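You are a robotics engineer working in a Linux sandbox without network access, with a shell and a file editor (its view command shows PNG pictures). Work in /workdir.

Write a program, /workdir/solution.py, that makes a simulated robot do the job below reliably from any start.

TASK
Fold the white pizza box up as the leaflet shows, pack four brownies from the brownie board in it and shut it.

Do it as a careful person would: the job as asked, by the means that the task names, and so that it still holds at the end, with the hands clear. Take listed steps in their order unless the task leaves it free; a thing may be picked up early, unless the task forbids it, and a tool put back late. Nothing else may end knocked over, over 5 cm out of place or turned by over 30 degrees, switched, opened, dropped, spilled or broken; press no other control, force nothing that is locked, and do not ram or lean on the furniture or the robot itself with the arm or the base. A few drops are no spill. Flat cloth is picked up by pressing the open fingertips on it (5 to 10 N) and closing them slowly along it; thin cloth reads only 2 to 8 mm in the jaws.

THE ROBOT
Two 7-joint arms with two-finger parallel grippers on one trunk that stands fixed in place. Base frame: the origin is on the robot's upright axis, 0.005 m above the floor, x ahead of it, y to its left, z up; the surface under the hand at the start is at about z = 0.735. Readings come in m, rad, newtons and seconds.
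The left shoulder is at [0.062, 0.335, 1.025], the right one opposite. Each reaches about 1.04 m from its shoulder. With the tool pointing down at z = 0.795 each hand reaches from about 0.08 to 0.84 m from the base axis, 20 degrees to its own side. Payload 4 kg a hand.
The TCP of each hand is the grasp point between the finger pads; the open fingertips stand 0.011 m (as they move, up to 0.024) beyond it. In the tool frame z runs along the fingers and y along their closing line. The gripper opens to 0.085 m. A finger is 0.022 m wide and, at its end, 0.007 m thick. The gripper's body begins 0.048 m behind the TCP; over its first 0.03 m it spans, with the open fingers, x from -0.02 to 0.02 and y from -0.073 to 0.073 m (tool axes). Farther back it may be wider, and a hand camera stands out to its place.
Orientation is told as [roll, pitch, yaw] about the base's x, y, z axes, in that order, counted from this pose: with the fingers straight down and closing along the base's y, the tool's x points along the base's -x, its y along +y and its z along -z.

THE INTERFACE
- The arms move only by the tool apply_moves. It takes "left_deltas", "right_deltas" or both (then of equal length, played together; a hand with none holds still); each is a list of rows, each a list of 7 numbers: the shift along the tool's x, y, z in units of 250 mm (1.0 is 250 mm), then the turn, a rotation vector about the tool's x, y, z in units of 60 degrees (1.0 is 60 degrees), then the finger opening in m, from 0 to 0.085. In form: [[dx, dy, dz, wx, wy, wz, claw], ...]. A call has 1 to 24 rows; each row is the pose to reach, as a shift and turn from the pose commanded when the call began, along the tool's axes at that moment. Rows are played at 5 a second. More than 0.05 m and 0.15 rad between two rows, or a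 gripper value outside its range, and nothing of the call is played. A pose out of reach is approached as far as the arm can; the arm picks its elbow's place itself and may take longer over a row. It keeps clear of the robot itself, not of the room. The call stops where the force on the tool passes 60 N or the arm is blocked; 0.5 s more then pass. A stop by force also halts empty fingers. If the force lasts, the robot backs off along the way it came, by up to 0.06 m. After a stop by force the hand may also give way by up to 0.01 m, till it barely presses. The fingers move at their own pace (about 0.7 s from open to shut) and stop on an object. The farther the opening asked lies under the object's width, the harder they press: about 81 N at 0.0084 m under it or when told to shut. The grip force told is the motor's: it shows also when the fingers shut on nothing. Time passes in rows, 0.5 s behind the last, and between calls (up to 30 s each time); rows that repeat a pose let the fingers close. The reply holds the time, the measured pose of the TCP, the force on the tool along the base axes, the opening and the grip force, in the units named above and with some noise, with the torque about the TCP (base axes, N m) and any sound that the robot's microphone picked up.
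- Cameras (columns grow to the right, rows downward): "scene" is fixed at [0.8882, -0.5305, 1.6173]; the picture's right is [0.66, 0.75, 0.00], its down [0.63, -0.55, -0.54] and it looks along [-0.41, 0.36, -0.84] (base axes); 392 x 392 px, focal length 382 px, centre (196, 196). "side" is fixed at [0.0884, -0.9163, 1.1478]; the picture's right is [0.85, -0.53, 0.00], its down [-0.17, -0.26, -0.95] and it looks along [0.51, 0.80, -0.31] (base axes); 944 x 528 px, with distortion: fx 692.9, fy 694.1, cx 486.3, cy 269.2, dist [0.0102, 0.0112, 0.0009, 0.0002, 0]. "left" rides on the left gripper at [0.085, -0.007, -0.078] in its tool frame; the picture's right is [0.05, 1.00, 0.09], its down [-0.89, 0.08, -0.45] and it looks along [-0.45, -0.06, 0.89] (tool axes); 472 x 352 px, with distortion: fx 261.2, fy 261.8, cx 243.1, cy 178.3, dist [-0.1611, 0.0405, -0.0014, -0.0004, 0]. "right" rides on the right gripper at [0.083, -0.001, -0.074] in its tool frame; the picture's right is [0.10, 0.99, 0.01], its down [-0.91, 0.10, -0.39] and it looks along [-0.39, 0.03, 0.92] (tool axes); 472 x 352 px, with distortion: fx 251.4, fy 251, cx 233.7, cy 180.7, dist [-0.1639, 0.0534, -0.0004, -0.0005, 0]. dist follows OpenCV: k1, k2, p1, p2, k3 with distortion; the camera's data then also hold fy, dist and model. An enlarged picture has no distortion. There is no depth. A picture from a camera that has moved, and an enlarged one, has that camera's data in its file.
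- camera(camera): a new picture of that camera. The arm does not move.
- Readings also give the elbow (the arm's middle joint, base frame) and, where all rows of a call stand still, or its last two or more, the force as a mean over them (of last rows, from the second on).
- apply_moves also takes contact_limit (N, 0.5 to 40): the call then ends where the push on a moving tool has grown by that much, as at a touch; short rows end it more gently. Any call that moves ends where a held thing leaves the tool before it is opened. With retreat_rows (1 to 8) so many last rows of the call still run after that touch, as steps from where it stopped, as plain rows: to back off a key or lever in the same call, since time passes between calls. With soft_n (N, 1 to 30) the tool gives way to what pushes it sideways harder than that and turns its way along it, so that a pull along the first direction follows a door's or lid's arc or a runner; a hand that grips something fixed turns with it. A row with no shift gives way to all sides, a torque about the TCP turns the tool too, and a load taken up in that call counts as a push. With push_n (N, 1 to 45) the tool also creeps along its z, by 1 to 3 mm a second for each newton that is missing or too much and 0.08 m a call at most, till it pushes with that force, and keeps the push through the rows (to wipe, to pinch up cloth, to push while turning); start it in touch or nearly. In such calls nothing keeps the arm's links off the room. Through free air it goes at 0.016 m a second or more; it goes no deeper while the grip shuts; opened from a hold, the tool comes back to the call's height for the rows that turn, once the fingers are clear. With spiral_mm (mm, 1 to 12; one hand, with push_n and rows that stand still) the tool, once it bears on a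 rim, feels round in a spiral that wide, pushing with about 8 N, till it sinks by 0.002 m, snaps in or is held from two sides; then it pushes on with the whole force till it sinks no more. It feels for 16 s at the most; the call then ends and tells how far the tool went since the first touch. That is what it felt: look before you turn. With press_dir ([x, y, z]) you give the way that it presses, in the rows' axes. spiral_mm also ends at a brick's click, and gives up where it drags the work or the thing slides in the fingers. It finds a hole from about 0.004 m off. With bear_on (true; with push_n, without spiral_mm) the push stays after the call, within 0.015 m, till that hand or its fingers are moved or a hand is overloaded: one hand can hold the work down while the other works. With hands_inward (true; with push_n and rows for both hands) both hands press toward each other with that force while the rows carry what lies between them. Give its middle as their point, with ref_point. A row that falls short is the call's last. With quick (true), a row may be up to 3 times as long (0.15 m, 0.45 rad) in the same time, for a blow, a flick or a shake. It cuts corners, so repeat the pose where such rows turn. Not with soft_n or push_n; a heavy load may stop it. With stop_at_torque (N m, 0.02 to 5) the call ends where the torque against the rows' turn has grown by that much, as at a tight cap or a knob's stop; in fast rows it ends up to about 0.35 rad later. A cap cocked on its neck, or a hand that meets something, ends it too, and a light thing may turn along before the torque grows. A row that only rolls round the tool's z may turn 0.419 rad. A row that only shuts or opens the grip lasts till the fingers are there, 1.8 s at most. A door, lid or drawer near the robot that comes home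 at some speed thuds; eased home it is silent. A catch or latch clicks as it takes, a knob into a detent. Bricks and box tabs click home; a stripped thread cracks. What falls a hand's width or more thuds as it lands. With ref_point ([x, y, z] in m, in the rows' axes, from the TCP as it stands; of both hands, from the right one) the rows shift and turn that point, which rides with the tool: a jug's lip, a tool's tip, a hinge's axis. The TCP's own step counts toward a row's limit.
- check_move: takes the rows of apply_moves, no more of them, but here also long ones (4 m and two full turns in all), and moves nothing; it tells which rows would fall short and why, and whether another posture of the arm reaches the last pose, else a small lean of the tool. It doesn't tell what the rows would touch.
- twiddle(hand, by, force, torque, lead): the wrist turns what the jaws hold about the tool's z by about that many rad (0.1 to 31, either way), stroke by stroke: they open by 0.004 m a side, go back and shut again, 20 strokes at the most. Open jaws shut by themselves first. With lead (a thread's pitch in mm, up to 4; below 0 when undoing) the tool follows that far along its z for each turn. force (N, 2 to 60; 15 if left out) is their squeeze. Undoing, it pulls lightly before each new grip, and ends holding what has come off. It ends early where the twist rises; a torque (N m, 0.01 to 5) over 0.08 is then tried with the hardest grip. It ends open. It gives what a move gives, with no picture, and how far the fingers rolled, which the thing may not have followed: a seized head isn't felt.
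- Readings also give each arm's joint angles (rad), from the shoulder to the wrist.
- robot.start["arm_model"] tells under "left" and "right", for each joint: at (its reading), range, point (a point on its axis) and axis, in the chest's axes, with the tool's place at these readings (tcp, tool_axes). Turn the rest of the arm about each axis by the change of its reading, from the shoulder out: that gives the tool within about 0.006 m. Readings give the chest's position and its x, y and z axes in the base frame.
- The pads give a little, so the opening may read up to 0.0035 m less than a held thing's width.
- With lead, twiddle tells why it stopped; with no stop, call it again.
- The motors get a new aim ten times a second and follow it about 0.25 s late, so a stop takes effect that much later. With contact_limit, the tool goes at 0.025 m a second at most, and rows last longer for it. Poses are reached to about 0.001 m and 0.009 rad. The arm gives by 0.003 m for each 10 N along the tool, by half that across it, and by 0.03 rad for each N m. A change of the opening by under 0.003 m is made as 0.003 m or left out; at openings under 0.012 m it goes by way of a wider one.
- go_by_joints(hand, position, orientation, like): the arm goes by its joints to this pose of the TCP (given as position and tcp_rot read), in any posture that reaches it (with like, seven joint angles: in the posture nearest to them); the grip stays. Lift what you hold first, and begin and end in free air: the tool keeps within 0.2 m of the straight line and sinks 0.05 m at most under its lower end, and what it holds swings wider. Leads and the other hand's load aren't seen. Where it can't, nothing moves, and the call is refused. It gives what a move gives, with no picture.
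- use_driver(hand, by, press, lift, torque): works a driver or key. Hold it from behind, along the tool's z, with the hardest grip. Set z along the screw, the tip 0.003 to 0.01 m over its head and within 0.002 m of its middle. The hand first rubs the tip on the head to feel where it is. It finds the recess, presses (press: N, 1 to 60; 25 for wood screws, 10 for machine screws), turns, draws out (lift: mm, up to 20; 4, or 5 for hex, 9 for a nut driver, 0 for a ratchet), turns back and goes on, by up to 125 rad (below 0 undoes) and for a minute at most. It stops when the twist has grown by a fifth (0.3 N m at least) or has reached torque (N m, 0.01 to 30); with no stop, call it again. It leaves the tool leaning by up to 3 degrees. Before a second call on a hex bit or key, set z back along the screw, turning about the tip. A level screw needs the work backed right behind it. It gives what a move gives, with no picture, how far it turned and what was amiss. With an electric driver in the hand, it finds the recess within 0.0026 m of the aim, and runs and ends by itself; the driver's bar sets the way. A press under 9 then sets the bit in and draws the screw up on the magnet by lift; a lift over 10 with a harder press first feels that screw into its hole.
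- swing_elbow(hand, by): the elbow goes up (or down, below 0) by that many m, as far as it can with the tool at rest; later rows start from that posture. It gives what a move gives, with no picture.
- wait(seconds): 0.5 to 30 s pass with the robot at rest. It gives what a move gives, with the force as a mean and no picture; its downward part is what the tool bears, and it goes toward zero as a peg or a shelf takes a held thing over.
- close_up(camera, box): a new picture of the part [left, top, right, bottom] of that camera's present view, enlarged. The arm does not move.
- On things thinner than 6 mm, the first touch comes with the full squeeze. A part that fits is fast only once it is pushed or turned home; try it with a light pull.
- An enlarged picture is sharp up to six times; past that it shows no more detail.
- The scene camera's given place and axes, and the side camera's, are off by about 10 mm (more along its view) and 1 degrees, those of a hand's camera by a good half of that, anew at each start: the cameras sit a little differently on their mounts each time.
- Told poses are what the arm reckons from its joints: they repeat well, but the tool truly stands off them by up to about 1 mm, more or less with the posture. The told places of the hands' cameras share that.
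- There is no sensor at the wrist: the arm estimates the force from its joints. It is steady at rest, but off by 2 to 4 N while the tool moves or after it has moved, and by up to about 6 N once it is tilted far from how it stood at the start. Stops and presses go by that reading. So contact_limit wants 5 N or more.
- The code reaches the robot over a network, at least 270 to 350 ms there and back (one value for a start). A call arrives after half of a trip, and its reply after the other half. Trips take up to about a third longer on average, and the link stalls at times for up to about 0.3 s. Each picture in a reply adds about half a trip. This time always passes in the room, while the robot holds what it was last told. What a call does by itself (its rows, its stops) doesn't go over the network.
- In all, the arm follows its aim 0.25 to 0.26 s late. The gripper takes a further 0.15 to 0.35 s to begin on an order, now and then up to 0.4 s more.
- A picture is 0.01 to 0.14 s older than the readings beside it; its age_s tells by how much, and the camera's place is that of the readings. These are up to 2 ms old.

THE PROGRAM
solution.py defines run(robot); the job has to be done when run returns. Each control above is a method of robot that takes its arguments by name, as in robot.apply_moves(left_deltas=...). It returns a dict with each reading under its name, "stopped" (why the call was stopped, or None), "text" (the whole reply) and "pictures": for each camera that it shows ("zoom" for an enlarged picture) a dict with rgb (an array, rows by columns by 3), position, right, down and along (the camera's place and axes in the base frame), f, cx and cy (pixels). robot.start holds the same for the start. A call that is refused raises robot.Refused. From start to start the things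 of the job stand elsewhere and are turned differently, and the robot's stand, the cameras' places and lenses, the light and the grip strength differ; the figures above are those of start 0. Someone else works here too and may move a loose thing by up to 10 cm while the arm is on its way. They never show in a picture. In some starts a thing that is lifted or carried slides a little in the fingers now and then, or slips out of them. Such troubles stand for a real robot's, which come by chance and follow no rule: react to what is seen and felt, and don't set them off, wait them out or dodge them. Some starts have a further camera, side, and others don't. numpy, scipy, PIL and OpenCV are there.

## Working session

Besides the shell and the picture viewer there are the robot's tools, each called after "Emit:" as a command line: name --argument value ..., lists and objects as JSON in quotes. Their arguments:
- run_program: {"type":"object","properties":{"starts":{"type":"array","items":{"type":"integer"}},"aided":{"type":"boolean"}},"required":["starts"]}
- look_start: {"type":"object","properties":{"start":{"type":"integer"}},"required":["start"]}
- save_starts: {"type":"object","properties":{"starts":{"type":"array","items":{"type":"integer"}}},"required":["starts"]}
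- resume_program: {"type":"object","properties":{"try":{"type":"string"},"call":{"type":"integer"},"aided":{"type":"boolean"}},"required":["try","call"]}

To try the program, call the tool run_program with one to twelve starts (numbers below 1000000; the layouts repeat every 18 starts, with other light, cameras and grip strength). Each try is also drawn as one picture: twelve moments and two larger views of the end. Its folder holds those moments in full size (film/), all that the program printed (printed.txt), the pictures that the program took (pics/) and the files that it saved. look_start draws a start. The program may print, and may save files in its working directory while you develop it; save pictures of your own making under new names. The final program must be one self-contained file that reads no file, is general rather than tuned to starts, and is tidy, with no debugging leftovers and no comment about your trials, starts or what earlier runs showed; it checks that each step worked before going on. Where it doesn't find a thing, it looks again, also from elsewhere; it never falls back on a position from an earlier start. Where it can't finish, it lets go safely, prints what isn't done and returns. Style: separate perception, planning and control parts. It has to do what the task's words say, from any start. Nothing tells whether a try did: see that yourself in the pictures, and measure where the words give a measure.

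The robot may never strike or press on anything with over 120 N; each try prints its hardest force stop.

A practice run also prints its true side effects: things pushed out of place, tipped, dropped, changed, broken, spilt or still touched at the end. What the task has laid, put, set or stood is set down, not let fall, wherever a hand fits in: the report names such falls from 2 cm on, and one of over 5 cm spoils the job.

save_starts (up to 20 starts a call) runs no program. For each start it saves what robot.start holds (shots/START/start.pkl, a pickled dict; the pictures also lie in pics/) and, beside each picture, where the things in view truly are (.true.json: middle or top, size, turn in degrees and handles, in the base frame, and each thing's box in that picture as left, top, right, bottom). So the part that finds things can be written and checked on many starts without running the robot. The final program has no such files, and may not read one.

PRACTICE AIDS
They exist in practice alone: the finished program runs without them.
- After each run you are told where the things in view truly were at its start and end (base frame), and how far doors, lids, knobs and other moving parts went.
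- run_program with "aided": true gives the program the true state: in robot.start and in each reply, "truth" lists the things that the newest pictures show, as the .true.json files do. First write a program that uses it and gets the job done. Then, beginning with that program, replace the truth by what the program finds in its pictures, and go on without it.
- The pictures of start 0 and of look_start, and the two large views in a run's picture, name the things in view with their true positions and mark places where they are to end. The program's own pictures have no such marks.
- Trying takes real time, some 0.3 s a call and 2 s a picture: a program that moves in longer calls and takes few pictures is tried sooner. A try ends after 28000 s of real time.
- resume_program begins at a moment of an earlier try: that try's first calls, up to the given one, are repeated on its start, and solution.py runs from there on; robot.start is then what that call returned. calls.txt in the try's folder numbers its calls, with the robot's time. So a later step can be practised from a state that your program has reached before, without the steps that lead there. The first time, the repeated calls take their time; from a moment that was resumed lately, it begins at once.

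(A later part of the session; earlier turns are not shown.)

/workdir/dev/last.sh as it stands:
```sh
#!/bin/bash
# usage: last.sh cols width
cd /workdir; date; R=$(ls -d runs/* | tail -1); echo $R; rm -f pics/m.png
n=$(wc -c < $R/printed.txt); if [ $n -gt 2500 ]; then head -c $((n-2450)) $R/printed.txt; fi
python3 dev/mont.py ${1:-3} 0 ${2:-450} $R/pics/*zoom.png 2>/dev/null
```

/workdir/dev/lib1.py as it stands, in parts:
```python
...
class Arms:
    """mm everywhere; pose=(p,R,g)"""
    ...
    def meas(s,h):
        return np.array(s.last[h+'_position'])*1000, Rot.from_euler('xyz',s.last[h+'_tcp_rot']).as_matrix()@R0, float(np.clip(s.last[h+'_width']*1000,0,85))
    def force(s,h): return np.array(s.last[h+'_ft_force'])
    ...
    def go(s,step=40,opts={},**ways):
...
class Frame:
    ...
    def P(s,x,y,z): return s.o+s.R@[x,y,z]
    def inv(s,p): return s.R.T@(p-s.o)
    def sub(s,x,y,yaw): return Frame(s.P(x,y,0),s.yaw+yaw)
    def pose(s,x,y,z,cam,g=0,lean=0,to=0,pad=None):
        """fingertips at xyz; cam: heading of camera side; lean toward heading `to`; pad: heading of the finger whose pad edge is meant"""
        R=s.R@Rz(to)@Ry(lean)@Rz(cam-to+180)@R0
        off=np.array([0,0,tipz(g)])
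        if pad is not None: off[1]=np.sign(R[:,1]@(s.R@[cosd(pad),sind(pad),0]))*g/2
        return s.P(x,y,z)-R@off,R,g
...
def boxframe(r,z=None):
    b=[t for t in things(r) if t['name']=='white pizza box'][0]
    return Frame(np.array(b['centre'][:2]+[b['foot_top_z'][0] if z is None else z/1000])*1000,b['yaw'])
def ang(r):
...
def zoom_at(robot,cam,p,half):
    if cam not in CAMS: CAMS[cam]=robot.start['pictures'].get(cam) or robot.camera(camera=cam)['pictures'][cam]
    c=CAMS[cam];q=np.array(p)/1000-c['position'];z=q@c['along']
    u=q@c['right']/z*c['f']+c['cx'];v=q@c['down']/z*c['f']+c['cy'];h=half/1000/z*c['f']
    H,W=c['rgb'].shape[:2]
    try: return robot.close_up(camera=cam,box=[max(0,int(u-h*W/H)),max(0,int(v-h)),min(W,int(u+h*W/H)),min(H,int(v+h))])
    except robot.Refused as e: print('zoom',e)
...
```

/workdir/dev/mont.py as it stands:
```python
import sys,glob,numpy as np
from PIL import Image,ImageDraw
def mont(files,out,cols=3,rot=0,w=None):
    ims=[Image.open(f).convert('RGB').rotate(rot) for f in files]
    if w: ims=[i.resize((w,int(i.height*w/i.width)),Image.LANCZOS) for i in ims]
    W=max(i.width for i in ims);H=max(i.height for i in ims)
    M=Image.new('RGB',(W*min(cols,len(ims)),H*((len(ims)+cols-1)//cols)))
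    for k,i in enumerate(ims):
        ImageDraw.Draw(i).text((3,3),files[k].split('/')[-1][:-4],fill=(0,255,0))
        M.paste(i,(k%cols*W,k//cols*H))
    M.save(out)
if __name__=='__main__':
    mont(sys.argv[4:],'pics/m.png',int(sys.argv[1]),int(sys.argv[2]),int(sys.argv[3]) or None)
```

Emit:
run_program --starts '[10]' --aided true

```text
start 10: the program ran to its end; ended at 92 s after 32 calls; force stops 0; side effects: none; picture: runs/012_start10/film.png
truly, at the start (base frame, m): white pizza box middle [0.558, 0.07, 0.732], turned -117.0 degrees; brownie middle [0.51, -0.238, 0.757], turned -116.0 degrees; white pizza box inside top [0.56, 0.069, 0.733], turned -117.0 degrees; brownie middle [0.589, -0.336, 0.757], turned 118.0 degrees; brownie middle [0.426, -0.309, 0.757], turned 129.0 degrees; brownie middle [0.483, -0.401, 0.757], turned 131.0 degrees; brownie board middle [0.508, -0.313, 0.737], turned 34.0 degrees; white pizza box right front ear middle [0.42, 0.019, 0.732], turned to -0.0 degrees (shut 90.0, open 0.0); white pizza box inner wall middle [0.427, 0.136, 0.732], turned to 0.0 degrees (shut 90.0, open 0.0); white pizza box wall top middle [0.449, 0.125, 0.732], turned to -0.0 degrees (shut 90.0, open 0.0); white pizza box front wall middle [0.471, 0.114, 0.732], turned to -0.0 degrees (shut 90.0, open 0.0); white pizza box right side middle [0.51, -0.027, 0.732], turned to 0.0 degrees (shut 90.0, open 0.0); white pizza box right back ear middle [0.597, -0.071, 0.732], turned to 0.0 degrees (shut 90.0, open 0.0); white pizza box left front ear middle [0.518, 0.211, 0.732], turned to -0.0 degrees (shut 90.0, open 0.0); white pizza box right lid wing middle [0.687, -0.106, 0.732], turned to 0.0 degrees (shut 90.0, open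 0.0); white pizza box back wall middle [0.646, 0.025, 0.732], turned to -0.0 degrees (shut 90.0, open 0.0)
truly, at the end (base frame, m): white pizza box middle [0.484, 0.178, 0.732], turned -100.0 degrees; brownie middle [0.51, -0.238, 0.757], turned -116.0 degrees; white pizza box inside top [0.486, 0.177, 0.733], turned -100.0 degrees; brownie middle [0.589, -0.336, 0.757], turned 118.0 degrees; brownie middle [0.426, -0.309, 0.757], turned 129.0 degrees; brownie middle [0.483, -0.401, 0.757], turned 131.0 degrees; white pizza box right side middle [0.468, 0.085, 0.752], turned to 69.0 degrees (shut 90.0, open 0.0); white pizza box left side middle [0.5, 0.269, 0.753], turned to 73.0 degrees (shut 90.0, open 0.0); white pizza box right front ear middle [0.37, 0.101, 0.752], turned to 0.0 degrees (shut 90.0, open 0.0); white pizza box right back ear middle [0.565, 0.069, 0.752], turned to 0.0 degrees (shut 90.0, open 0.0); white pizza box left back ear middle [0.596, 0.253, 0.752], turned to 0.0 degrees (shut 90.0, open 0.0); white pizza box left front ear middle [0.401, 0.286, 0.752], turned to 0.0 degrees (shut 90.0, open 0.0); white pizza box front wall middle [0.387, 0.194, 0.732], turned to 0.0 degrees (shut 90.0, open 0.0); white pizza box back wall middle [0.581, 0.161, 0.732], turned to 0.0 degrees (shut 90.0, open 0.0); white pizza box wall top middle [0.363, 0.198, 0.732], turned to 0.0 degrees (shut 90.0, open 0.0); white pizza box inner wall middle [0.339, 0.202, 0.732], turned to 0.0 degrees (shut 90.0, open 0.0)
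truly, parts that move: white pizza box right front ear turns from 90 (shut) to 0 (open) degrees: -0 at the start, -0 to -0 on the way, 0 at the end; white pizza box inner wall turns from 90 (shut) to 0 (open) degrees: 0 at the start, 0 to 0 on the way, 0 at the end; white pizza box wall top turns from 90 (shut) to 0 (open) degrees: -0 at the start, -0 to -0 on the way, 0 at the end; white pizza box front wall turns from 90 (shut) to 0 (open) degrees: -0 at the start, -0 to -0 on the way, 0 at the end; white pizza box right side turns from 90 (shut) to 0 (open) degrees: 0 at the start, 0 to 118.3 on the way, 69 at the end; white pizza box right back ear turns from 90 (shut) to 0 (open) degrees: 0 at the start, 0 to 0 on the way, 0 at the end; white pizza box left front ear turns from 90 (shut) to 0 (open) degrees: -0 at the start, -0 to -0 on the way, 0 at the end; white pizza box right lid wing turns from 90 (shut) to 0 (open) degrees: 0 at the start, 0 to 0 on the way, 0 at the end
[-0.225, 0.309, -0.25, 1.871, 0.089, 0.976, -0.061] [0.272, 0.33, -0.035, 1.822, 0.009, 0.99, -0.314]
press t20 l [-0.4 60.4  3.4] g70.5 F [-0.  1.  6.]  box 559 70 y-117 t0
drag t24 l [ 1.3 61.2  3.5] g70.5 F [1. 0. 6.]  box 483 175 y-101 t0
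hold t33 r [33.5  0.6  7. ] g0.0 F [ 4. -2. 17.]  box 484 177 y-100 t0
hold t34 r [33.3  0.6  7.1] g0.0 F [-0. -0. 19.]  box 484 177 y-100 t0
bite t37 l [10.4  0.4  3.8] g61.2 F [11. -2.  1.]  box 484 174 y-100 t0
lifted t40 l [-4.2  0.5 35.1] g61.2 F [9. 0. 3.]  box 484 174 y-100 t0 LS=47
rest t42 l [19.6  0.4  6.6] g60.4 F [ 1. -1.  1.]  box 484 174 y-100 t0 LS=20
swept t53 l [-48.6  -0.9  29. ] g60.8 F [ 7. -2.  0.]  box 484 174 y-100 t0 LS=125
set t56 l [-8.5  0.3 84.4] g60.4 F [ 0. -1.  0.]  box 484 176 y-100 t0 LS=73
[-0.148, 0.623, -0.361, 1.815, 0.155, 0.74, -0.086] [0.433, 0.948, -0.45, 1.614, 0.23, 0.286, 0.545]
hold t65 l [-35.    0.2   6.7] g0.0 F [-3. -2. 24.]  box 483 173 y-100 t0 LS=73
hold t66 l [-35.    0.1   6.8] g0.0 F [-0. -0. 26.]  box 483 173 y-100 t0 LS=73
bite t70 r [11.   0.1  3.9] g61.2 F [10.  0.  5.]  box 483 174 y-100 t0 LS=73
lifted t73 r [-2.2  0.6 32.5] g61.2 F [10.  0.  1.]  box 484 176 y-100 t0 LS=73 RS=41
rest t75 r [20.  -0.4  7. ] g60.0 F [ 0.  0. -0.]  box 484 176 y-100 t0 LS=73 RS=16
swept t86 r [-48.8   2.   29.6] g60.4 F [4. 2. 2.]  box 485 178 y-100 t0 LS=73 RS=118
set t89 r [-7.7 -0.5 84.6] g60.0 F [ 0.  1. -1.]  box 485 178 y-100 t0 LS=73 RS=69
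[-0.572, 1.031, -0.864, 1.82, 0.492, 0.634, 1.33] [0.82, 0.798, 0.093, 1.374, -0.168, 0.894, -0.831]
```

```bash
/workdir/dev/last.sh 3 450
```

```text
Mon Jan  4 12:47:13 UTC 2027
runs/012_start10
```

View /workdir/pics/m.png

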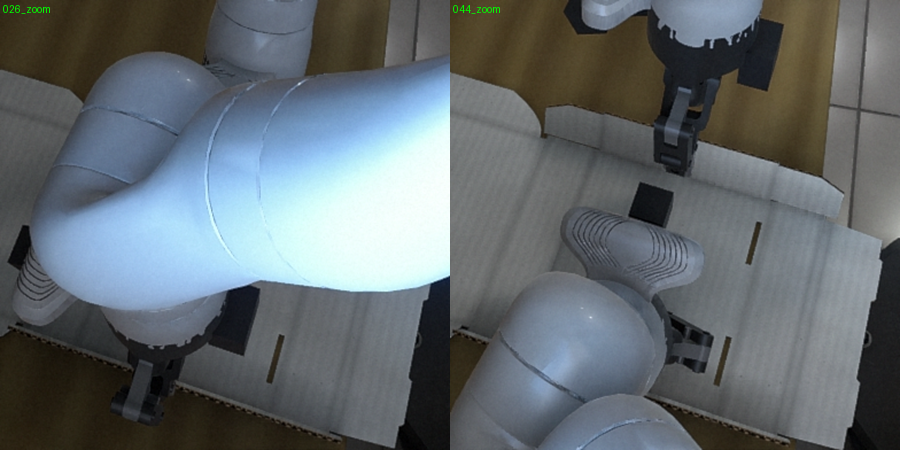

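```bash
cd /workdir; head -4 runs/012*/calls.txt; cat dev/lib1.py > solution.py; cat >> solution.py <<'E'
def run(robot):
    a=Arms(robot)
    k=1
    for name,g,g2,lean,dz in (('open hard',70,70,0,-7),('closed',0,0,0,-7),('open lean',70,70,15,-7),('open lean light',70,70,15,-1),('closing',74,68,0,-4),('opening',64,70,0,-4),('full',85,85,0,-4)):
        B=boxframe(a.last); G=B.sub(-40*k,0,15*k); k=-k
        po=lambda F,z,g:F.pose(0,60,z+11*sind(lean),180,g,lean,0)
        a.go(left=[po(B,30,g),po(B,20,g),po(B,12,g)]);f0=a.force('left')
        a.go(8,left=po(B,dz,g))
        if g2!=g: a.go(8,left=[po(B,dz,g2)]*3)
        a.go(8,left=po(G,dz,g2));f=a.force('left')-f0
        a.go(left=po(G,30,g2))
        C=boxframe(a.last)
        print(name,'F',B.R.T@f,'moved',B.inv(C.P(0,60,0))-[0,60,0],C.yaw-B.yaw,'asked',B.inv(G.P(0,60,0))-[0,60,0],G.yaw-B.yaw)
E
```

```text
1 7.9 s go_by_joints
2 15.5 s go_by_joints
3 18.8 s apply_moves
4 20.3 s apply_moves
```

Emit:
resume_program --try "012_start10" --call 2 --aided true

```text
start 10: the program ran to its end; ended at 69 s after 30 calls; force stops 0; side effects: none; picture: runs/013_start10/film.png
truly, at the start (base frame, m): white pizza box middle [0.558, 0.07, 0.732], turned -117.0 degrees; brownie middle [0.51, -0.238, 0.757], turned -116.0 degrees; white pizza box inside top [0.56, 0.069, 0.733], turned -117.0 degrees; brownie middle [0.589, -0.336, 0.757], turned 118.0 degrees; brownie middle [0.426, -0.309, 0.757], turned 129.0 degrees; brownie middle [0.483, -0.401, 0.757], turned 131.0 degrees; brownie board middle [0.508, -0.313, 0.737], turned 34.0 degrees; white pizza box right front ear middle [0.42, 0.019, 0.732], turned to -0.0 degrees (shut 90.0, open 0.0); white pizza box inner wall middle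 [0.427, 0.136, 0.732], turned to 0.0 degrees (shut 90.0, open 0.0); white pizza box wall top middle [0.449, 0.125, 0.732], turned to -0.0 degrees (shut 90.0, open 0.0); white pizza box front wall middle [0.471, 0.114, 0.732], turned to -0.0 degrees (shut 90.0, open 0.0); white pizza box right side middle [0.51, -0.027, 0.732], turned to 0.0 degrees (shut 90.0, open 0.0); white pizza box right back ear middle [0.597, -0.071, 0.732], turned to 0.0 degrees (shut 90.0, open 0.0); white pizza box left front ear middle [0.518, 0.211, 0.732], turned to -0.0 degrees (shut 90.0, open 0.0); white pizza box right lid wing middle [0.687, -0.106, 0.732], turned to 0.0 degrees (shut 90.0, open 0.0); white pizza box back wall middle [0.646, 0.025, 0.732], turned to -0.0 degrees (shut 90.0, open 0.0)
truly, at the end (base frame, m): white pizza box middle [0.583, 0.062, 0.732], turned -111.0 degrees; brownie middle [0.51, -0.238, 0.757], turned -116.0 degrees; white pizza box inside top [0.585, 0.061, 0.733], turned -111.0 degrees; brownie middle [0.589, -0.336, 0.757], turned 118.0 degrees; brownie middle [0.426, -0.309, 0.757], turned 129.0 degrees; brownie middle [0.483, -0.401, 0.757], turned 131.0 degrees; white pizza box back wall middle [0.675, 0.027, 0.732], turned to -0.0 degrees (shut 90.0, open 0.0); white pizza box left back ear middle [0.712, 0.128, 0.732], turned to 0.0 degrees (shut 90.0, open 0.0); white pizza box left side middle [0.621, 0.163, 0.732], turned to 0.1 degrees (shut 90.0, open 0.0); white pizza box right back ear middle [0.636, -0.074, 0.732], turned to 0.1 degrees (shut 90.0, open 0.0); white pizza box right side middle [0.545, -0.039, 0.732], turned to 0.1 degrees (shut 90.0, open 0.0); white pizza box lid middle [0.762, -0.006, 0.732], turned to 0.0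 degrees (shut 90.0, open 0.0); white pizza box front wall middle [0.491, 0.096, 0.732], turned to 0.0 degrees (shut 90.0, open 0.0); white pizza box left lid wing middle [0.799, 0.085, 0.732], turned to 0.0 degrees (shut 90.0, open 0.0); white pizza box right lid wing middle [0.73, -0.099, 0.732], turned to 0.0 degrees (shut 90.0, open 0.0); white pizza box wall top middle [0.468, 0.105, 0.732], turned to -0.0 degrees (shut 90.0, open 0.0)
truly, parts that move: white pizza box right front ear turns from 90 (shut) to 0 (open) degrees: -0 at the start, -0 to -0 on the way, -0 at the end; white pizza box inner wall turns from 90 (shut) to 0 (open) degrees: 0 at the start, 0 to 0 on the way, 0 at the end; white pizza box wall top turns from 90 (shut) to 0 (open) degrees: -0 at the start, -0 to -0 on the way, -0 at the end; white pizza box front wall turns from 90 (shut) to 0 (open) degrees: -0 at the start, -0 to 0.1 on the way, 0 at the end; white pizza box right side turns from 90 (shut) to 0 (open) degrees: 0 at the start, 0 to 0.1 on the way, 0.1 at the end; white pizza box right back ear turns from 90 (shut) to 0 (open) degrees: 0 at the start, 0 to 0.1 on the way, 0.1 at the end; white pizza box left front ear turns from 90 (shut) to 0 (open) degrees: -0 at the start, -0 to -0 on the way, 0 at the end; white pizza box right lid wing turns from 90 (shut) to 0 (open) degrees: 0 at the start, 0 to 0 on the way, 0 at the end
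NOTE 22.3 ['stopped in row 3 (left hand): the held thing left the tool; the commanded pose is now the measured one'] []
open hard F [-1.646 -1.175 -0.5  ] moved [-15.245   3.851   0.   ] 3.0 asked [-55.529  -2.044   0.   ] 15.0
closed F [-4.488  0.738 14.2  ] moved [50.006  0.004  0.   ] -5.0 asked [55.529 -2.044  0.   ] -15.0
NOTE 37.4 ['stopped in row 1 (left hand): the held thing left the tool; the commanded pose is now the measured one'] []
open lean F [ 4.798 -0.199 12.2  ] moved [-46.935   5.03    0.   ] 7.0 asked [-55.529  -2.044   0.   ] 15.0
open lean light F [-1.965 -1.01   4.9  ] moved [42.887 -2.359  0.   ] -3.0 asked [55.529 -2.044  0.   ] -15.0
NOTE 49.0 ['stopped in row 3 (left hand): the held thing left the tool; the commanded pose is now the measured one'] []
closing F [ 5.993 -0.074 10.8  ] moved [-40.794   2.644   0.   ] 4.0 asked [-55.529  -2.044   0.   ] 15.0
NOTE 60.8 ['stopped in row 7 (left hand): the held thing left the tool; the commanded pose is now the measured one'] []
opening F [-0.53   1.939  2.9  ] moved [46.72  -0.332  0.   ] -9.0 asked [55.529 -2.044  0.   ] -15.0
full F [ 5.186  2.417 10.6  ] moved [-47.233   2.814   0.   ] 9.0 asked [-55.529  -2.044   0.   ] 15.0
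```

```bash
cd /workdir; cat > /tmp/a.py <<'E'
import json,pickle,numpy as np,cv2
from PIL import Image
def proj(c,P):
  Q=P-c['position'];z=Q@c['along'];x=Q@c['right']/z;y=Q@c['down']/z
  r2=x*x+y*y;ok=(z>0.02)&(r2<2.2)
  if 'dist' in c:
    k1,k2,p1,p2,k3=c['dist'];d=1+k1*r2+k2*r2*r2;x,y=x*d,y*d
  return x*c['f']+c['cx']-.5,y*c.get('fy',c['f'])+c['cy']-.5,ok
T=[]
for s in range(18):
  st=pickle.load(open(f'shots/{s}/start.pkl','rb'))
  b=json.load(open(f'shots/{s}/pics/000_left.true.json'))['things'][0]
  Y,X=np.meshgrid(np.arange(0.7,-0.5,-0.003),np.arange(1.05,0.1,-0.003))
  P=np.stack([X,Y,0*X+b['foot_top_z'][0]],-1);out=np.zeros(X.shape+(3,),np.uint8)
  for n in['side','scene','right','left']:
    c=st['pictures'][n];u,v,ok=proj(c,P);H,W=c['rgb'].shape[:2]
    m=ok&(u>0)&(v>0)&(u<W-1)&(v<(H-1 if n[0]=='s' else 240))
    out[m]=cv2.remap(c['rgb'],u.astype('f4'),v.astype('f4'),cv2.INTER_LINEAR)[m]
  for x in np.arange(.2,1.01,.1): out[int((1.05-x)/.003),::3]=(0,255,255) if abs(x-.5)<.01 else (0,0,255)
  for y in np.arange(-.4,.61,.1): out[::3,int((.7-y)/.003)]=(0,255,255) if abs(y)<.01 else (0,0,255)
  cv2.putText(out,str(s),(5,20),0,.7,(0,255,0),2);T.append(out)
T+=[T[0]*0]*2
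Image.fromarray(np.vstack([np.hstack(T[i*5:i*5+5]) for i in range(4)])).save('pics/m.png')
E
python3 /tmp/a.py
```

```text
(no output)
```

View /workdir/pics/m.png

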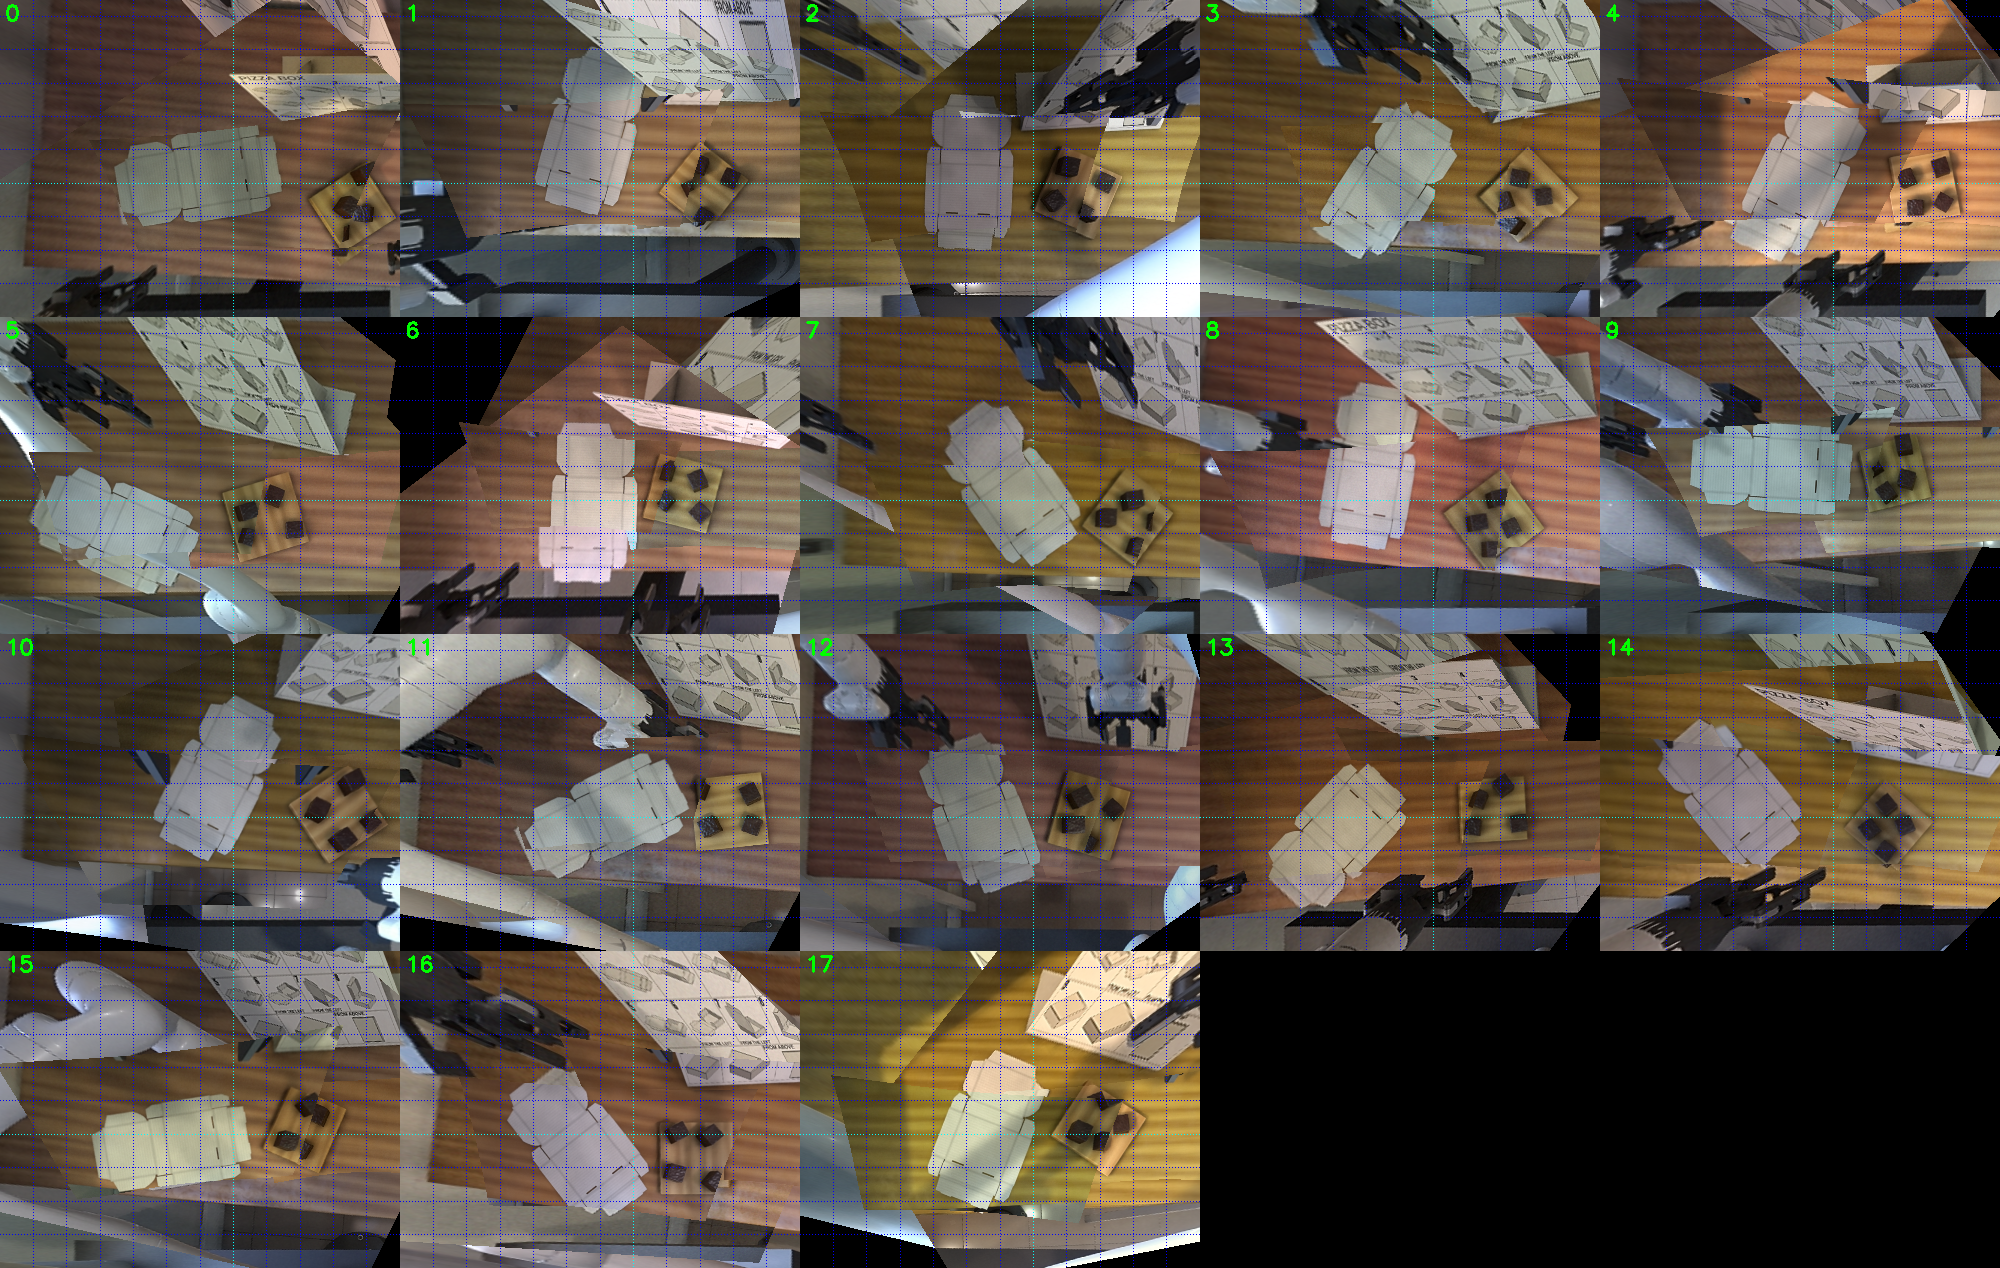

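Emit:
save_starts --starts '[18,23,28,36,41,46,1000,1001,1002,1003,50005,50010,777777,123456]'

```text
shots/18: start.pkl, pics/000_scene.true.json, pics/000_right.true.json, pics/000_left.true.json, pics/000_side.true.json
shots/23: start.pkl, pics/000_scene.true.json, pics/000_right.true.json, pics/000_left.true.json, pics/000_side.true.json
shots/28: start.pkl, pics/000_scene.true.json, pics/000_right.true.json, pics/000_left.true.json, pics/000_side.true.json
shots/36: start.pkl, pics/000_scene.true.json, pics/000_right.true.json, pics/000_left.true.json, pics/000_side.true.json
shots/41: start.pkl, pics/000_scene.true.json, pics/000_right.true.json, pics/000_left.true.json, pics/000_side.true.json
shots/46: start.pkl, pics/000_scene.true.json, pics/000_right.true.json, pics/000_left.true.json, pics/000_side.true.json
shots/1000: start.pkl, pics/000_scene.true.json, pics/000_right.true.json, pics/000_left.true.json, pics/000_side.true.json
shots/1001: start.pkl, pics/000_scene.true.json, pics/000_right.true.json, pics/000_left.true.json, pics/000_side.true.json
shots/1002: start.pkl, pics/000_scene.true.json, pics/000_right.true.json, pics/000_left.true.json, pics/000_side.true.json
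shots/1003: start.pkl, pics/000_scene.true.json, pics/000_right.true.json, pics/000_left.true.json, pics/000_side.true.json
shots/50005: start.pkl, pics/000_scene.true.json, pics/000_right.true.json, pics/000_left.true.json, pics/000_side.true.json
shots/50010: start.pkl, pics/000_scene.true.json, pics/000_right.true.json, pics/000_left.true.json, pics/000_side.true.json
shots/777777: start.pkl, pics/000_scene.true.json, pics/000_right.true.json, pics/000_left.true.json, pics/000_side.true.json
shots/123456: start.pkl, pics/000_scene.true.json, pics/000_right.true.json, pics/000_left.true.json, pics/000_side.true.json
```

```bash
cd /workdir && cat dev/lib1.py && cat dev/last.sh && ls runs shots
```

```text
import numpy as np, pickle, json
from scipy.spatial.transform import Rotation as Rot
np.set_printoptions(suppress=True,precision=3,linewidth=200)
R0=np.diag([-1.,1,-1]); HANDS=('left','right')
def Rz(a): return Rot.from_euler('z',a,degrees=True).as_matrix()
def Ry(a): return Rot.from_euler('y',a,degrees=True).as_matrix()
def Rx(a): return Rot.from_euler('x',a,degrees=True).as_matrix()
cosd=lambda a:np.cos(np.radians(a)); sind=lambda a:np.sin(np.radians(a))
def tipz(w): return np.sqrt(57.15**2-(w/2-4.9)**2)-32.5
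class Arms:
    """mm everywhere; pose=(p,R,g)"""
    def __init__(s,robot):
        s.robot=robot; s.last=robot.start
        s.cmd={h:s.meas(h) for h in HANDS}
    def meas(s,h):
        return np.array(s.last[h+'_position'])*1000, Rot.from_euler('xyz',s.last[h+'_tcp_rot']).as_matrix()@R0, float(np.clip(s.last[h+'_width']*1000,0,85))
    def force(s,h): return np.array(s.last[h+'_ft_force'])
    def rows(s,h,poses):
        p0,r0,_=s.cmd[h]
        return [list(r0.T@(p-p0)/250)+list(Rot.from_matrix(r0.T@r).as_rotvec()/np.radians(60))+[float(g)/1000] for p,r,g in poses]
    def dense(s,h,way,step,turn=0.14):
        out=[];p0,r0,g0=s.cmd[h]
        for p,r,g in way:
            w=Rot.from_matrix(r0.T@r).as_rotvec()
            n=max(1,int(np.ceil(max(np.linalg.norm(p-p0)/step,np.linalg.norm(w)/turn))))
            out+=[(p0+(p-p0)*i/n,r0@Rot.from_rotvec(w*i/n).as_matrix(),g) for i in range(1,n+1)]
            p0,r0=p,r
        return out
    def go(s,step=40,opts={},**ways):
        paths={h:s.dense(h,w if isinstance(w,list) else [w],step) for h,w in ways.items()}
        n=max(len(v) for v in paths.values())
        paths={h:v+[v[-1]]*(n-len(v)) for h,v in paths.items()}
        for i in range(0,n,22):
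            s.last=s.robot.apply_moves(**{h+'_deltas':s.rows(h,v[i:i+22]) for h,v in paths.items()},**opts)
            for h,v in paths.items(): s.cmd[h]=v[i:i+22][-1]
            tail=s.last['text'].split('chest axes')[1].split('\n',1)[1:]
            extra=[(k,v) for k,v in s.last.items() if 'sound' in k or 'heard' in k]
            if tail or extra: print('NOTE',s.last['time'],tail,extra)
            if s.last['stopped']:
                for h in paths: s.cmd[h]=s.meas(h)[:2]+(s.cmd[h][2],)
                break
        return s.last
    def joints(s,h,pose,like):
        s.last=s.robot.go_by_joints(hand=h,position=list(pose[0]/1000),orientation=list(Rot.from_matrix(pose[1]@R0).as_euler('xyz')),like=like)
        s.cmd[h]=pose[:2]+(s.cmd[h][2],)
    def wait(s,t): s.last=s.robot.wait(seconds=t)
class Frame:
    def __init__(s,o,yaw): s.o=np.array(o,float); s.yaw=yaw; s.R=Rz(yaw)
    def P(s,x,y,z): return s.o+s.R@[x,y,z]
    def inv(s,p): return s.R.T@(p-s.o)
    def sub(s,x,y,yaw): return Frame(s.P(x,y,0),s.yaw+yaw)
    def pose(s,x,y,z,cam,g=0,lean=0,to=0,pad=None):
        """fingertips at xyz; cam: heading of camera side; lean toward heading `to`; pad: heading of the finger whose pad edge is meant"""
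        R=s.R@Rz(to)@Ry(lean)@Rz(cam-to+180)@R0
        off=np.array([0,0,tipz(g)])
        if pad is not None: off[1]=np.sign(R[:,1]@(s.R@[cosd(pad),sind(pad),0]))*g/2
        return s.P(x,y,z)-R@off,R,g
def things(r):
    t=r.get('truth') or []
    return t['things'] if isinstance(t,dict) else t
def boxframe(r,z=None):
    b=[t for t in things(r) if t['name']=='white pizza box'][0]
    return Frame(np.array(b['centre'][:2]+[b['foot_top_z'][0] if z is None else z/1000])*1000,b['yaw'])
def ang(r):
    o=[]
    for t in things(r):
        n=t['name'][16:]
        if 'now' in t and abs(t['now'])>=1: o.append(''.join(w[0] for w in n.split()).upper()+'=%d'%t['now'])
        if t['name']=='white pizza box': o.insert(0,' box %d %d y%d t%d'%(t['centre'][0]*1000,t['centre'][1]*1000,t['yaw'],t['tilt']))
    return ' '.join(sorted(o))
CAMS={}
def zoom_at(robot,cam,p,half):
    if cam not in CAMS: CAMS[cam]=robot.start['pictures'].get(cam) or robot.camera(camera=cam)['pictures'][cam]
    c=CAMS[cam];q=np.array(p)/1000-c['position'];z=q@c['along']
    u=q@c['right']/z*c['f']+c['cx'];v=q@c['down']/z*c['f']+c['cy'];h=half/1000/z*c['f']
    H,W=c['rgb'].shape[:2]
    try: return robot.close_up(camera=cam,box=[max(0,int(u-h*W/H)),max(0,int(v-h)),min(W,int(u+h*W/H)),min(H,int(v+h))])
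    except robot.Refused as e: print('zoom',e)
def st(a,F,tag,h):
    p,R,g=a.meas(h)
    print(tag,'t%d'%a.last['time'],h[0],np.round(F.inv(p+R[:,2]*tipz(g)),1),'g%.1f'%g,'F',np.round(F.R.T@a.force(h)),ang(a.last))
SG={'left':-1,'right':1}; OTHER={'left':'right','right':'left'}
def hold(a,B,h,x,y,cam,lean,to,force=25):
    po=lambda z,d=(0,0):B.pose(x+d[0],y+d[1],z+11*sind(lean),cam,0,lean,to)
    a.go(**{h:[po(80),po(12)]}); f0=a.force(h)
    a.go(5,**{h:po(3-force/2.2)}); st(a,B,'hold',h)
    f=B.R.T@(a.force(h)-f0)
    a.go(5,**{h:po(3-force/2.2-(force-f[2])/2.5,f[:2]/2)}); st(a,B,'hold',h)
def lift(a,F,h,L,cam,top=55,bite=9):
    """F: flap frame, x outward"""
    po=lambda u,z:F.pose(u,0,z+0.7,cam,60,6,0,0)
    a.go(**{h:[po(L+8,70),po(L+8,8)]})
    a.go(5,**{h:[po(L+8,-.5),po(L-bite,-.5),po(L-bite,-.5)]}); st(a,F,'bite',h)
    a.go(6,**{h:[po((L-bite)*cosd(t),(L-bite+2)*sind(t)) for t in np.linspace(6,top,9)]}); st(a,F,'lifted',h)
    a.go(12,**{h:[po(L+6,(L-bite)*sind(top)*.8),po(L+6,3)]}); st(a,F,'rest',h)
def sweep(a,F,h,L,cam,angle,hold):
    po=lambda u,z:F.pose(u,0,z+0.7,cam,60,6,0,0)
    r=.7*L
    way=[po(L,2),po(.75*L,.41*L),po(.5*L,.58*L)]+[po(r*cosd(t)+1.5*sind(t),1.5+r*sind(t)-1.5*cosd(t)) for t in np.linspace(90,angle,5)]
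    a.go(9,**{h:way}); a.wait(hold); st(a,F,'swept',h)
    a.go(15,**{h:way[-2:2:-1]+[po(.5*L,r+5),po(.5*L,80)]}); st(a,F,'set',h)
#!/bin/bash
# usage: last.sh cols width
cd /workdir; date; R=$(ls -d runs/* | tail -1); echo $R; rm -f pics/m.png
n=$(wc -c < $R/printed.txt); if [ $n -gt 2500 ]; then head -c $((n-2450)) $R/printed.txt; fi
python3 dev/mont.py ${1:-3} 0 ${2:-450} $R/pics/*zoom.png 2>/dev/null
runs:
002_start17
003_start17
004_start2
005_start2
006_start2
007_start2
008_start2
009_start2
010_start2
011_start2
012_start10
013_start10

shots:
0
1
10
1000
1001
1002
1003
11
12
123456
13
14
15
16
17
18
2
23
28
3
36
4
41
46
5
50005
50010
6
7
777777
8
9
```

```bash
cd /workdir && python3 - <<'E'
import json,glob,os
for s in sorted(map(int,os.listdir('shots'))):
    fs=sorted(glob.glob(f'shots/{s}/**/*scene*.true.json',recursive=True))
    if not fs: print(s,'none'); continue
    d=json.load(open(fs[0]))
    if s==0: print(json.dumps(d)[:3000])
    th=d if isinstance(d,list) else d.get('things',d)
    out=[]
    for t in th:
        n=t.get('name','')
        if 'pizza box' in n and 'inside' not in n and len(out)<1: out.append((n,t.get('middle'),t.get('size'),t.get('turn')))
    print(s,s%18,out)
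E
```

```text
{"time_s": 0.0, "things": [{"name": "white pizza box", "centre": [0.529, 0.042, 0.737], "size": [0.173, 0.153, 0.003], "yaw": 9.0, "tilt": 0, "foot_top_z": [0.735, 0.738], "box": [218, 135, 298, 199]}, {"name": "brownie", "centre": [0.517, -0.35, 0.76], "size": [0.046, 0.046, 0.026], "yaw": 29.0, "tilt": 0, "foot_top_z": [0.747, 0.773], "box": [134, 230, 158, 255]}, {"name": "white pizza box inside", "top": [0.529, 0.044, 0.738], "size": [0.146, 0.116], "yaw": 9.0}, {"name": "brownie", "centre": [0.427, -0.301, 0.76], "size": [0.046, 0.046, 0.026], "yaw": -126.0, "tilt": 0, "foot_top_z": [0.747, 0.773], "box": [131, 197, 149, 218]}, {"name": "brownie", "centre": [0.353, -0.324, 0.76], "size": [0.046, 0.046, 0.026], "yaw": -2.0, "tilt": 0, "foot_top_z": [0.747, 0.773], "box": [104, 183, 128, 206]}, {"name": "brownie", "centre": [0.408, -0.396, 0.76], "size": [0.046, 0.046, 0.026], "yaw": 85.0, "tilt": 0, "foot_top_z": [0.747, 0.773], "box": [94, 212, 118, 237]}, {"name": "white pizza box left side", "centre": [0.422, 0.025, 0.737], "moves": "turns", "axis": [-0.16, 0.99, 0.0], "pivot": [0.444, 0.028, 0.737], "now": 0.0, "shut_open": [90.0, 0.0], "box": [207, 129, 248, 166]}, {"name": "white pizza box left back ear", "centre": [0.407, 0.121, 0.737], "handles": [[0.413, 0.141, 0.737]], "moves": "turns", "axis": [0.99, 0.16, 0.0], "pivot": [0.41, 0.097, 0.737], "now": 0.0, "shut_open": [90.0, 0.0], "box": [238, 121, 256, 135]}, {"name": "white pizza box back wall", "centre": [0.514, 0.139, 0.737], "moves": "turns", "axis": [0.99, 0.16, 0.0], "pivot": [0.517, 0.118, 0.737], "now": -0.0, "shut_open": [90.0, 0.0], "box": [249, 127, 305, 164]}, {"name": "white pizza box left front ear", "centre": [0.439, -0.074, 0.737], "handles": [[0.451, -0.093, 0.737]], "moves":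 "turns", "axis": [-0.99, -0.16, 0.0], "pivot": [0.433, -0.047, 0.737], "now": -0.0, "shut_open": [90.0, 0.0], "box": [198, 159, 218, 178]}, {"name": "white pizza box front wall", "centre": [0.545, -0.055, 0.737], "moves": "turns", "axis": [-0.99, -0.16, 0.0], "pivot": [0.541, -0.033, 0.737], "now": -0.0, "shut_open": [90.0, 0.0], "box": [208, 167, 269, 211]}, {"name": "white pizza box wall top", "centre": [0.549, -0.079, 0.737], "moves": "turns", "axis": [-0.99, -0.16, 0.0], "pivot": [0.548, -0.076, 0.737], "now": -0.0, "shut_open": [90.0, 0.0], "box": [208, 177, 258, 211]}, {"name": "white pizza box left lid wing", "centre": [0.401, 0.218, 0.737], "handles": [[0.389, 0.226, 0.737]], "moves": "turns", "axis": [-0.16, 0.99, 0.0], "pivot": [0.418, 0.218, 0.737], "now": 0.0, "shut_open": [90.0, 0.0], "box": [256, 100, 282, 126]}, {"name": "white pizza box lid", "centre": [0.499, 0.231, 0.737], "moves": "turns", "axis": [0.99, 0.16, 0.0], "pivot": [0.51, 0.16, 0.737], "now": 0.0, "shut_open": [90.0, 0.0], "box": [258, 101, 328, 154]}, {"name": "white pizza box right side", "centre": [0.636, 0.059, 0.737], "moves": "turns", "axis": [0.16, -0.99, 0.0], "pivot": [0.615, 0.056, 0.737], "now": 0.0, "sh
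0 0 [('white pizza box', None, [0.173, 0.153, 0.003], None)]
1 1 [('white pizza box', None, [0.173, 0.153, 0.003], None)]
2 2 [('white pizza box', None, [0.173, 0.153, 0.003], None)]
3 3 [('white pizza box', None, [0.173, 0.153, 0.003], None)]
4 4 [('white pizza box', None, [0.173, 0.153, 0.003], None)]
5 5 [('white pizza box', None, [0.173, 0.153, 0.003], None)]
6 6 [('white pizza box', None, [0.173, 0.153, 0.003], None)]
7 7 [('white pizza box', None, [0.173, 0.153, 0.003], None)]
8 8 [('white pizza box', None, [0.173, 0.153, 0.003], None)]
9 9 [('white pizza box', None, [0.173, 0.153, 0.003], None)]
10 10 [('white pizza box', None, [0.173, 0.153, 0.003], None)]
11 11 [('white pizza box', None, [0.173, 0.153, 0.003], None)]
12 12 [('white pizza box', None, [0.173, 0.153, 0.003], None)]
13 13 [('white pizza box', None, [0.173, 0.153, 0.003], None)]
14 14 [('white pizza box', None, [0.173, 0.153, 0.003], None)]
15 15 [('white pizza box', None, [0.173, 0.153, 0.003], None)]
16 16 [('white pizza box', None, [0.173, 0.153, 0.003], None)]
17 17 [('white pizza box', None, [0.173, 0.153, 0.003], None)]
18 0 [('white pizza box', None, [0.173, 0.153, 0.003], None)]
23 5 [('white pizza box', None, [0.173, 0.153, 0.003], None)]
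28 10 [('white pizza box', None, [0.173, 0.153, 0.003], None)]
36 0 [('white pizza box', None, [0.173, 0.153, 0.003], None)]
41 5 [('white pizza box', None, [0.173, 0.153, 0.003], None)]
46 10 [('white pizza box', None, [0.173, 0.153, 0.003], None)]
1000 10 [('white pizza box', None, [0.173, 0.153, 0.003], None)]
1001 11 [('white pizza box', None, [0.173, 0.153, 0.003], None)]
1002 12 [('white pizza box', None, [0.173, 0.153, 0.003], None)]
1003 13 [('white pizza box', None, [0.173, 0.153, 0.003], None)]
50005 1 [('white pizza box', None, [0.173, 0.153, 0.003], None)]
50010 6 [('white pizza box', None, [0.173, 0.153, 0.003], None)]
123456 12 [('white pizza box', None, [0.173, 0.153, 0.003], None)]
777777 15 [('white pizza box', None, [0.173, 0.153, 0.003], None)]
```

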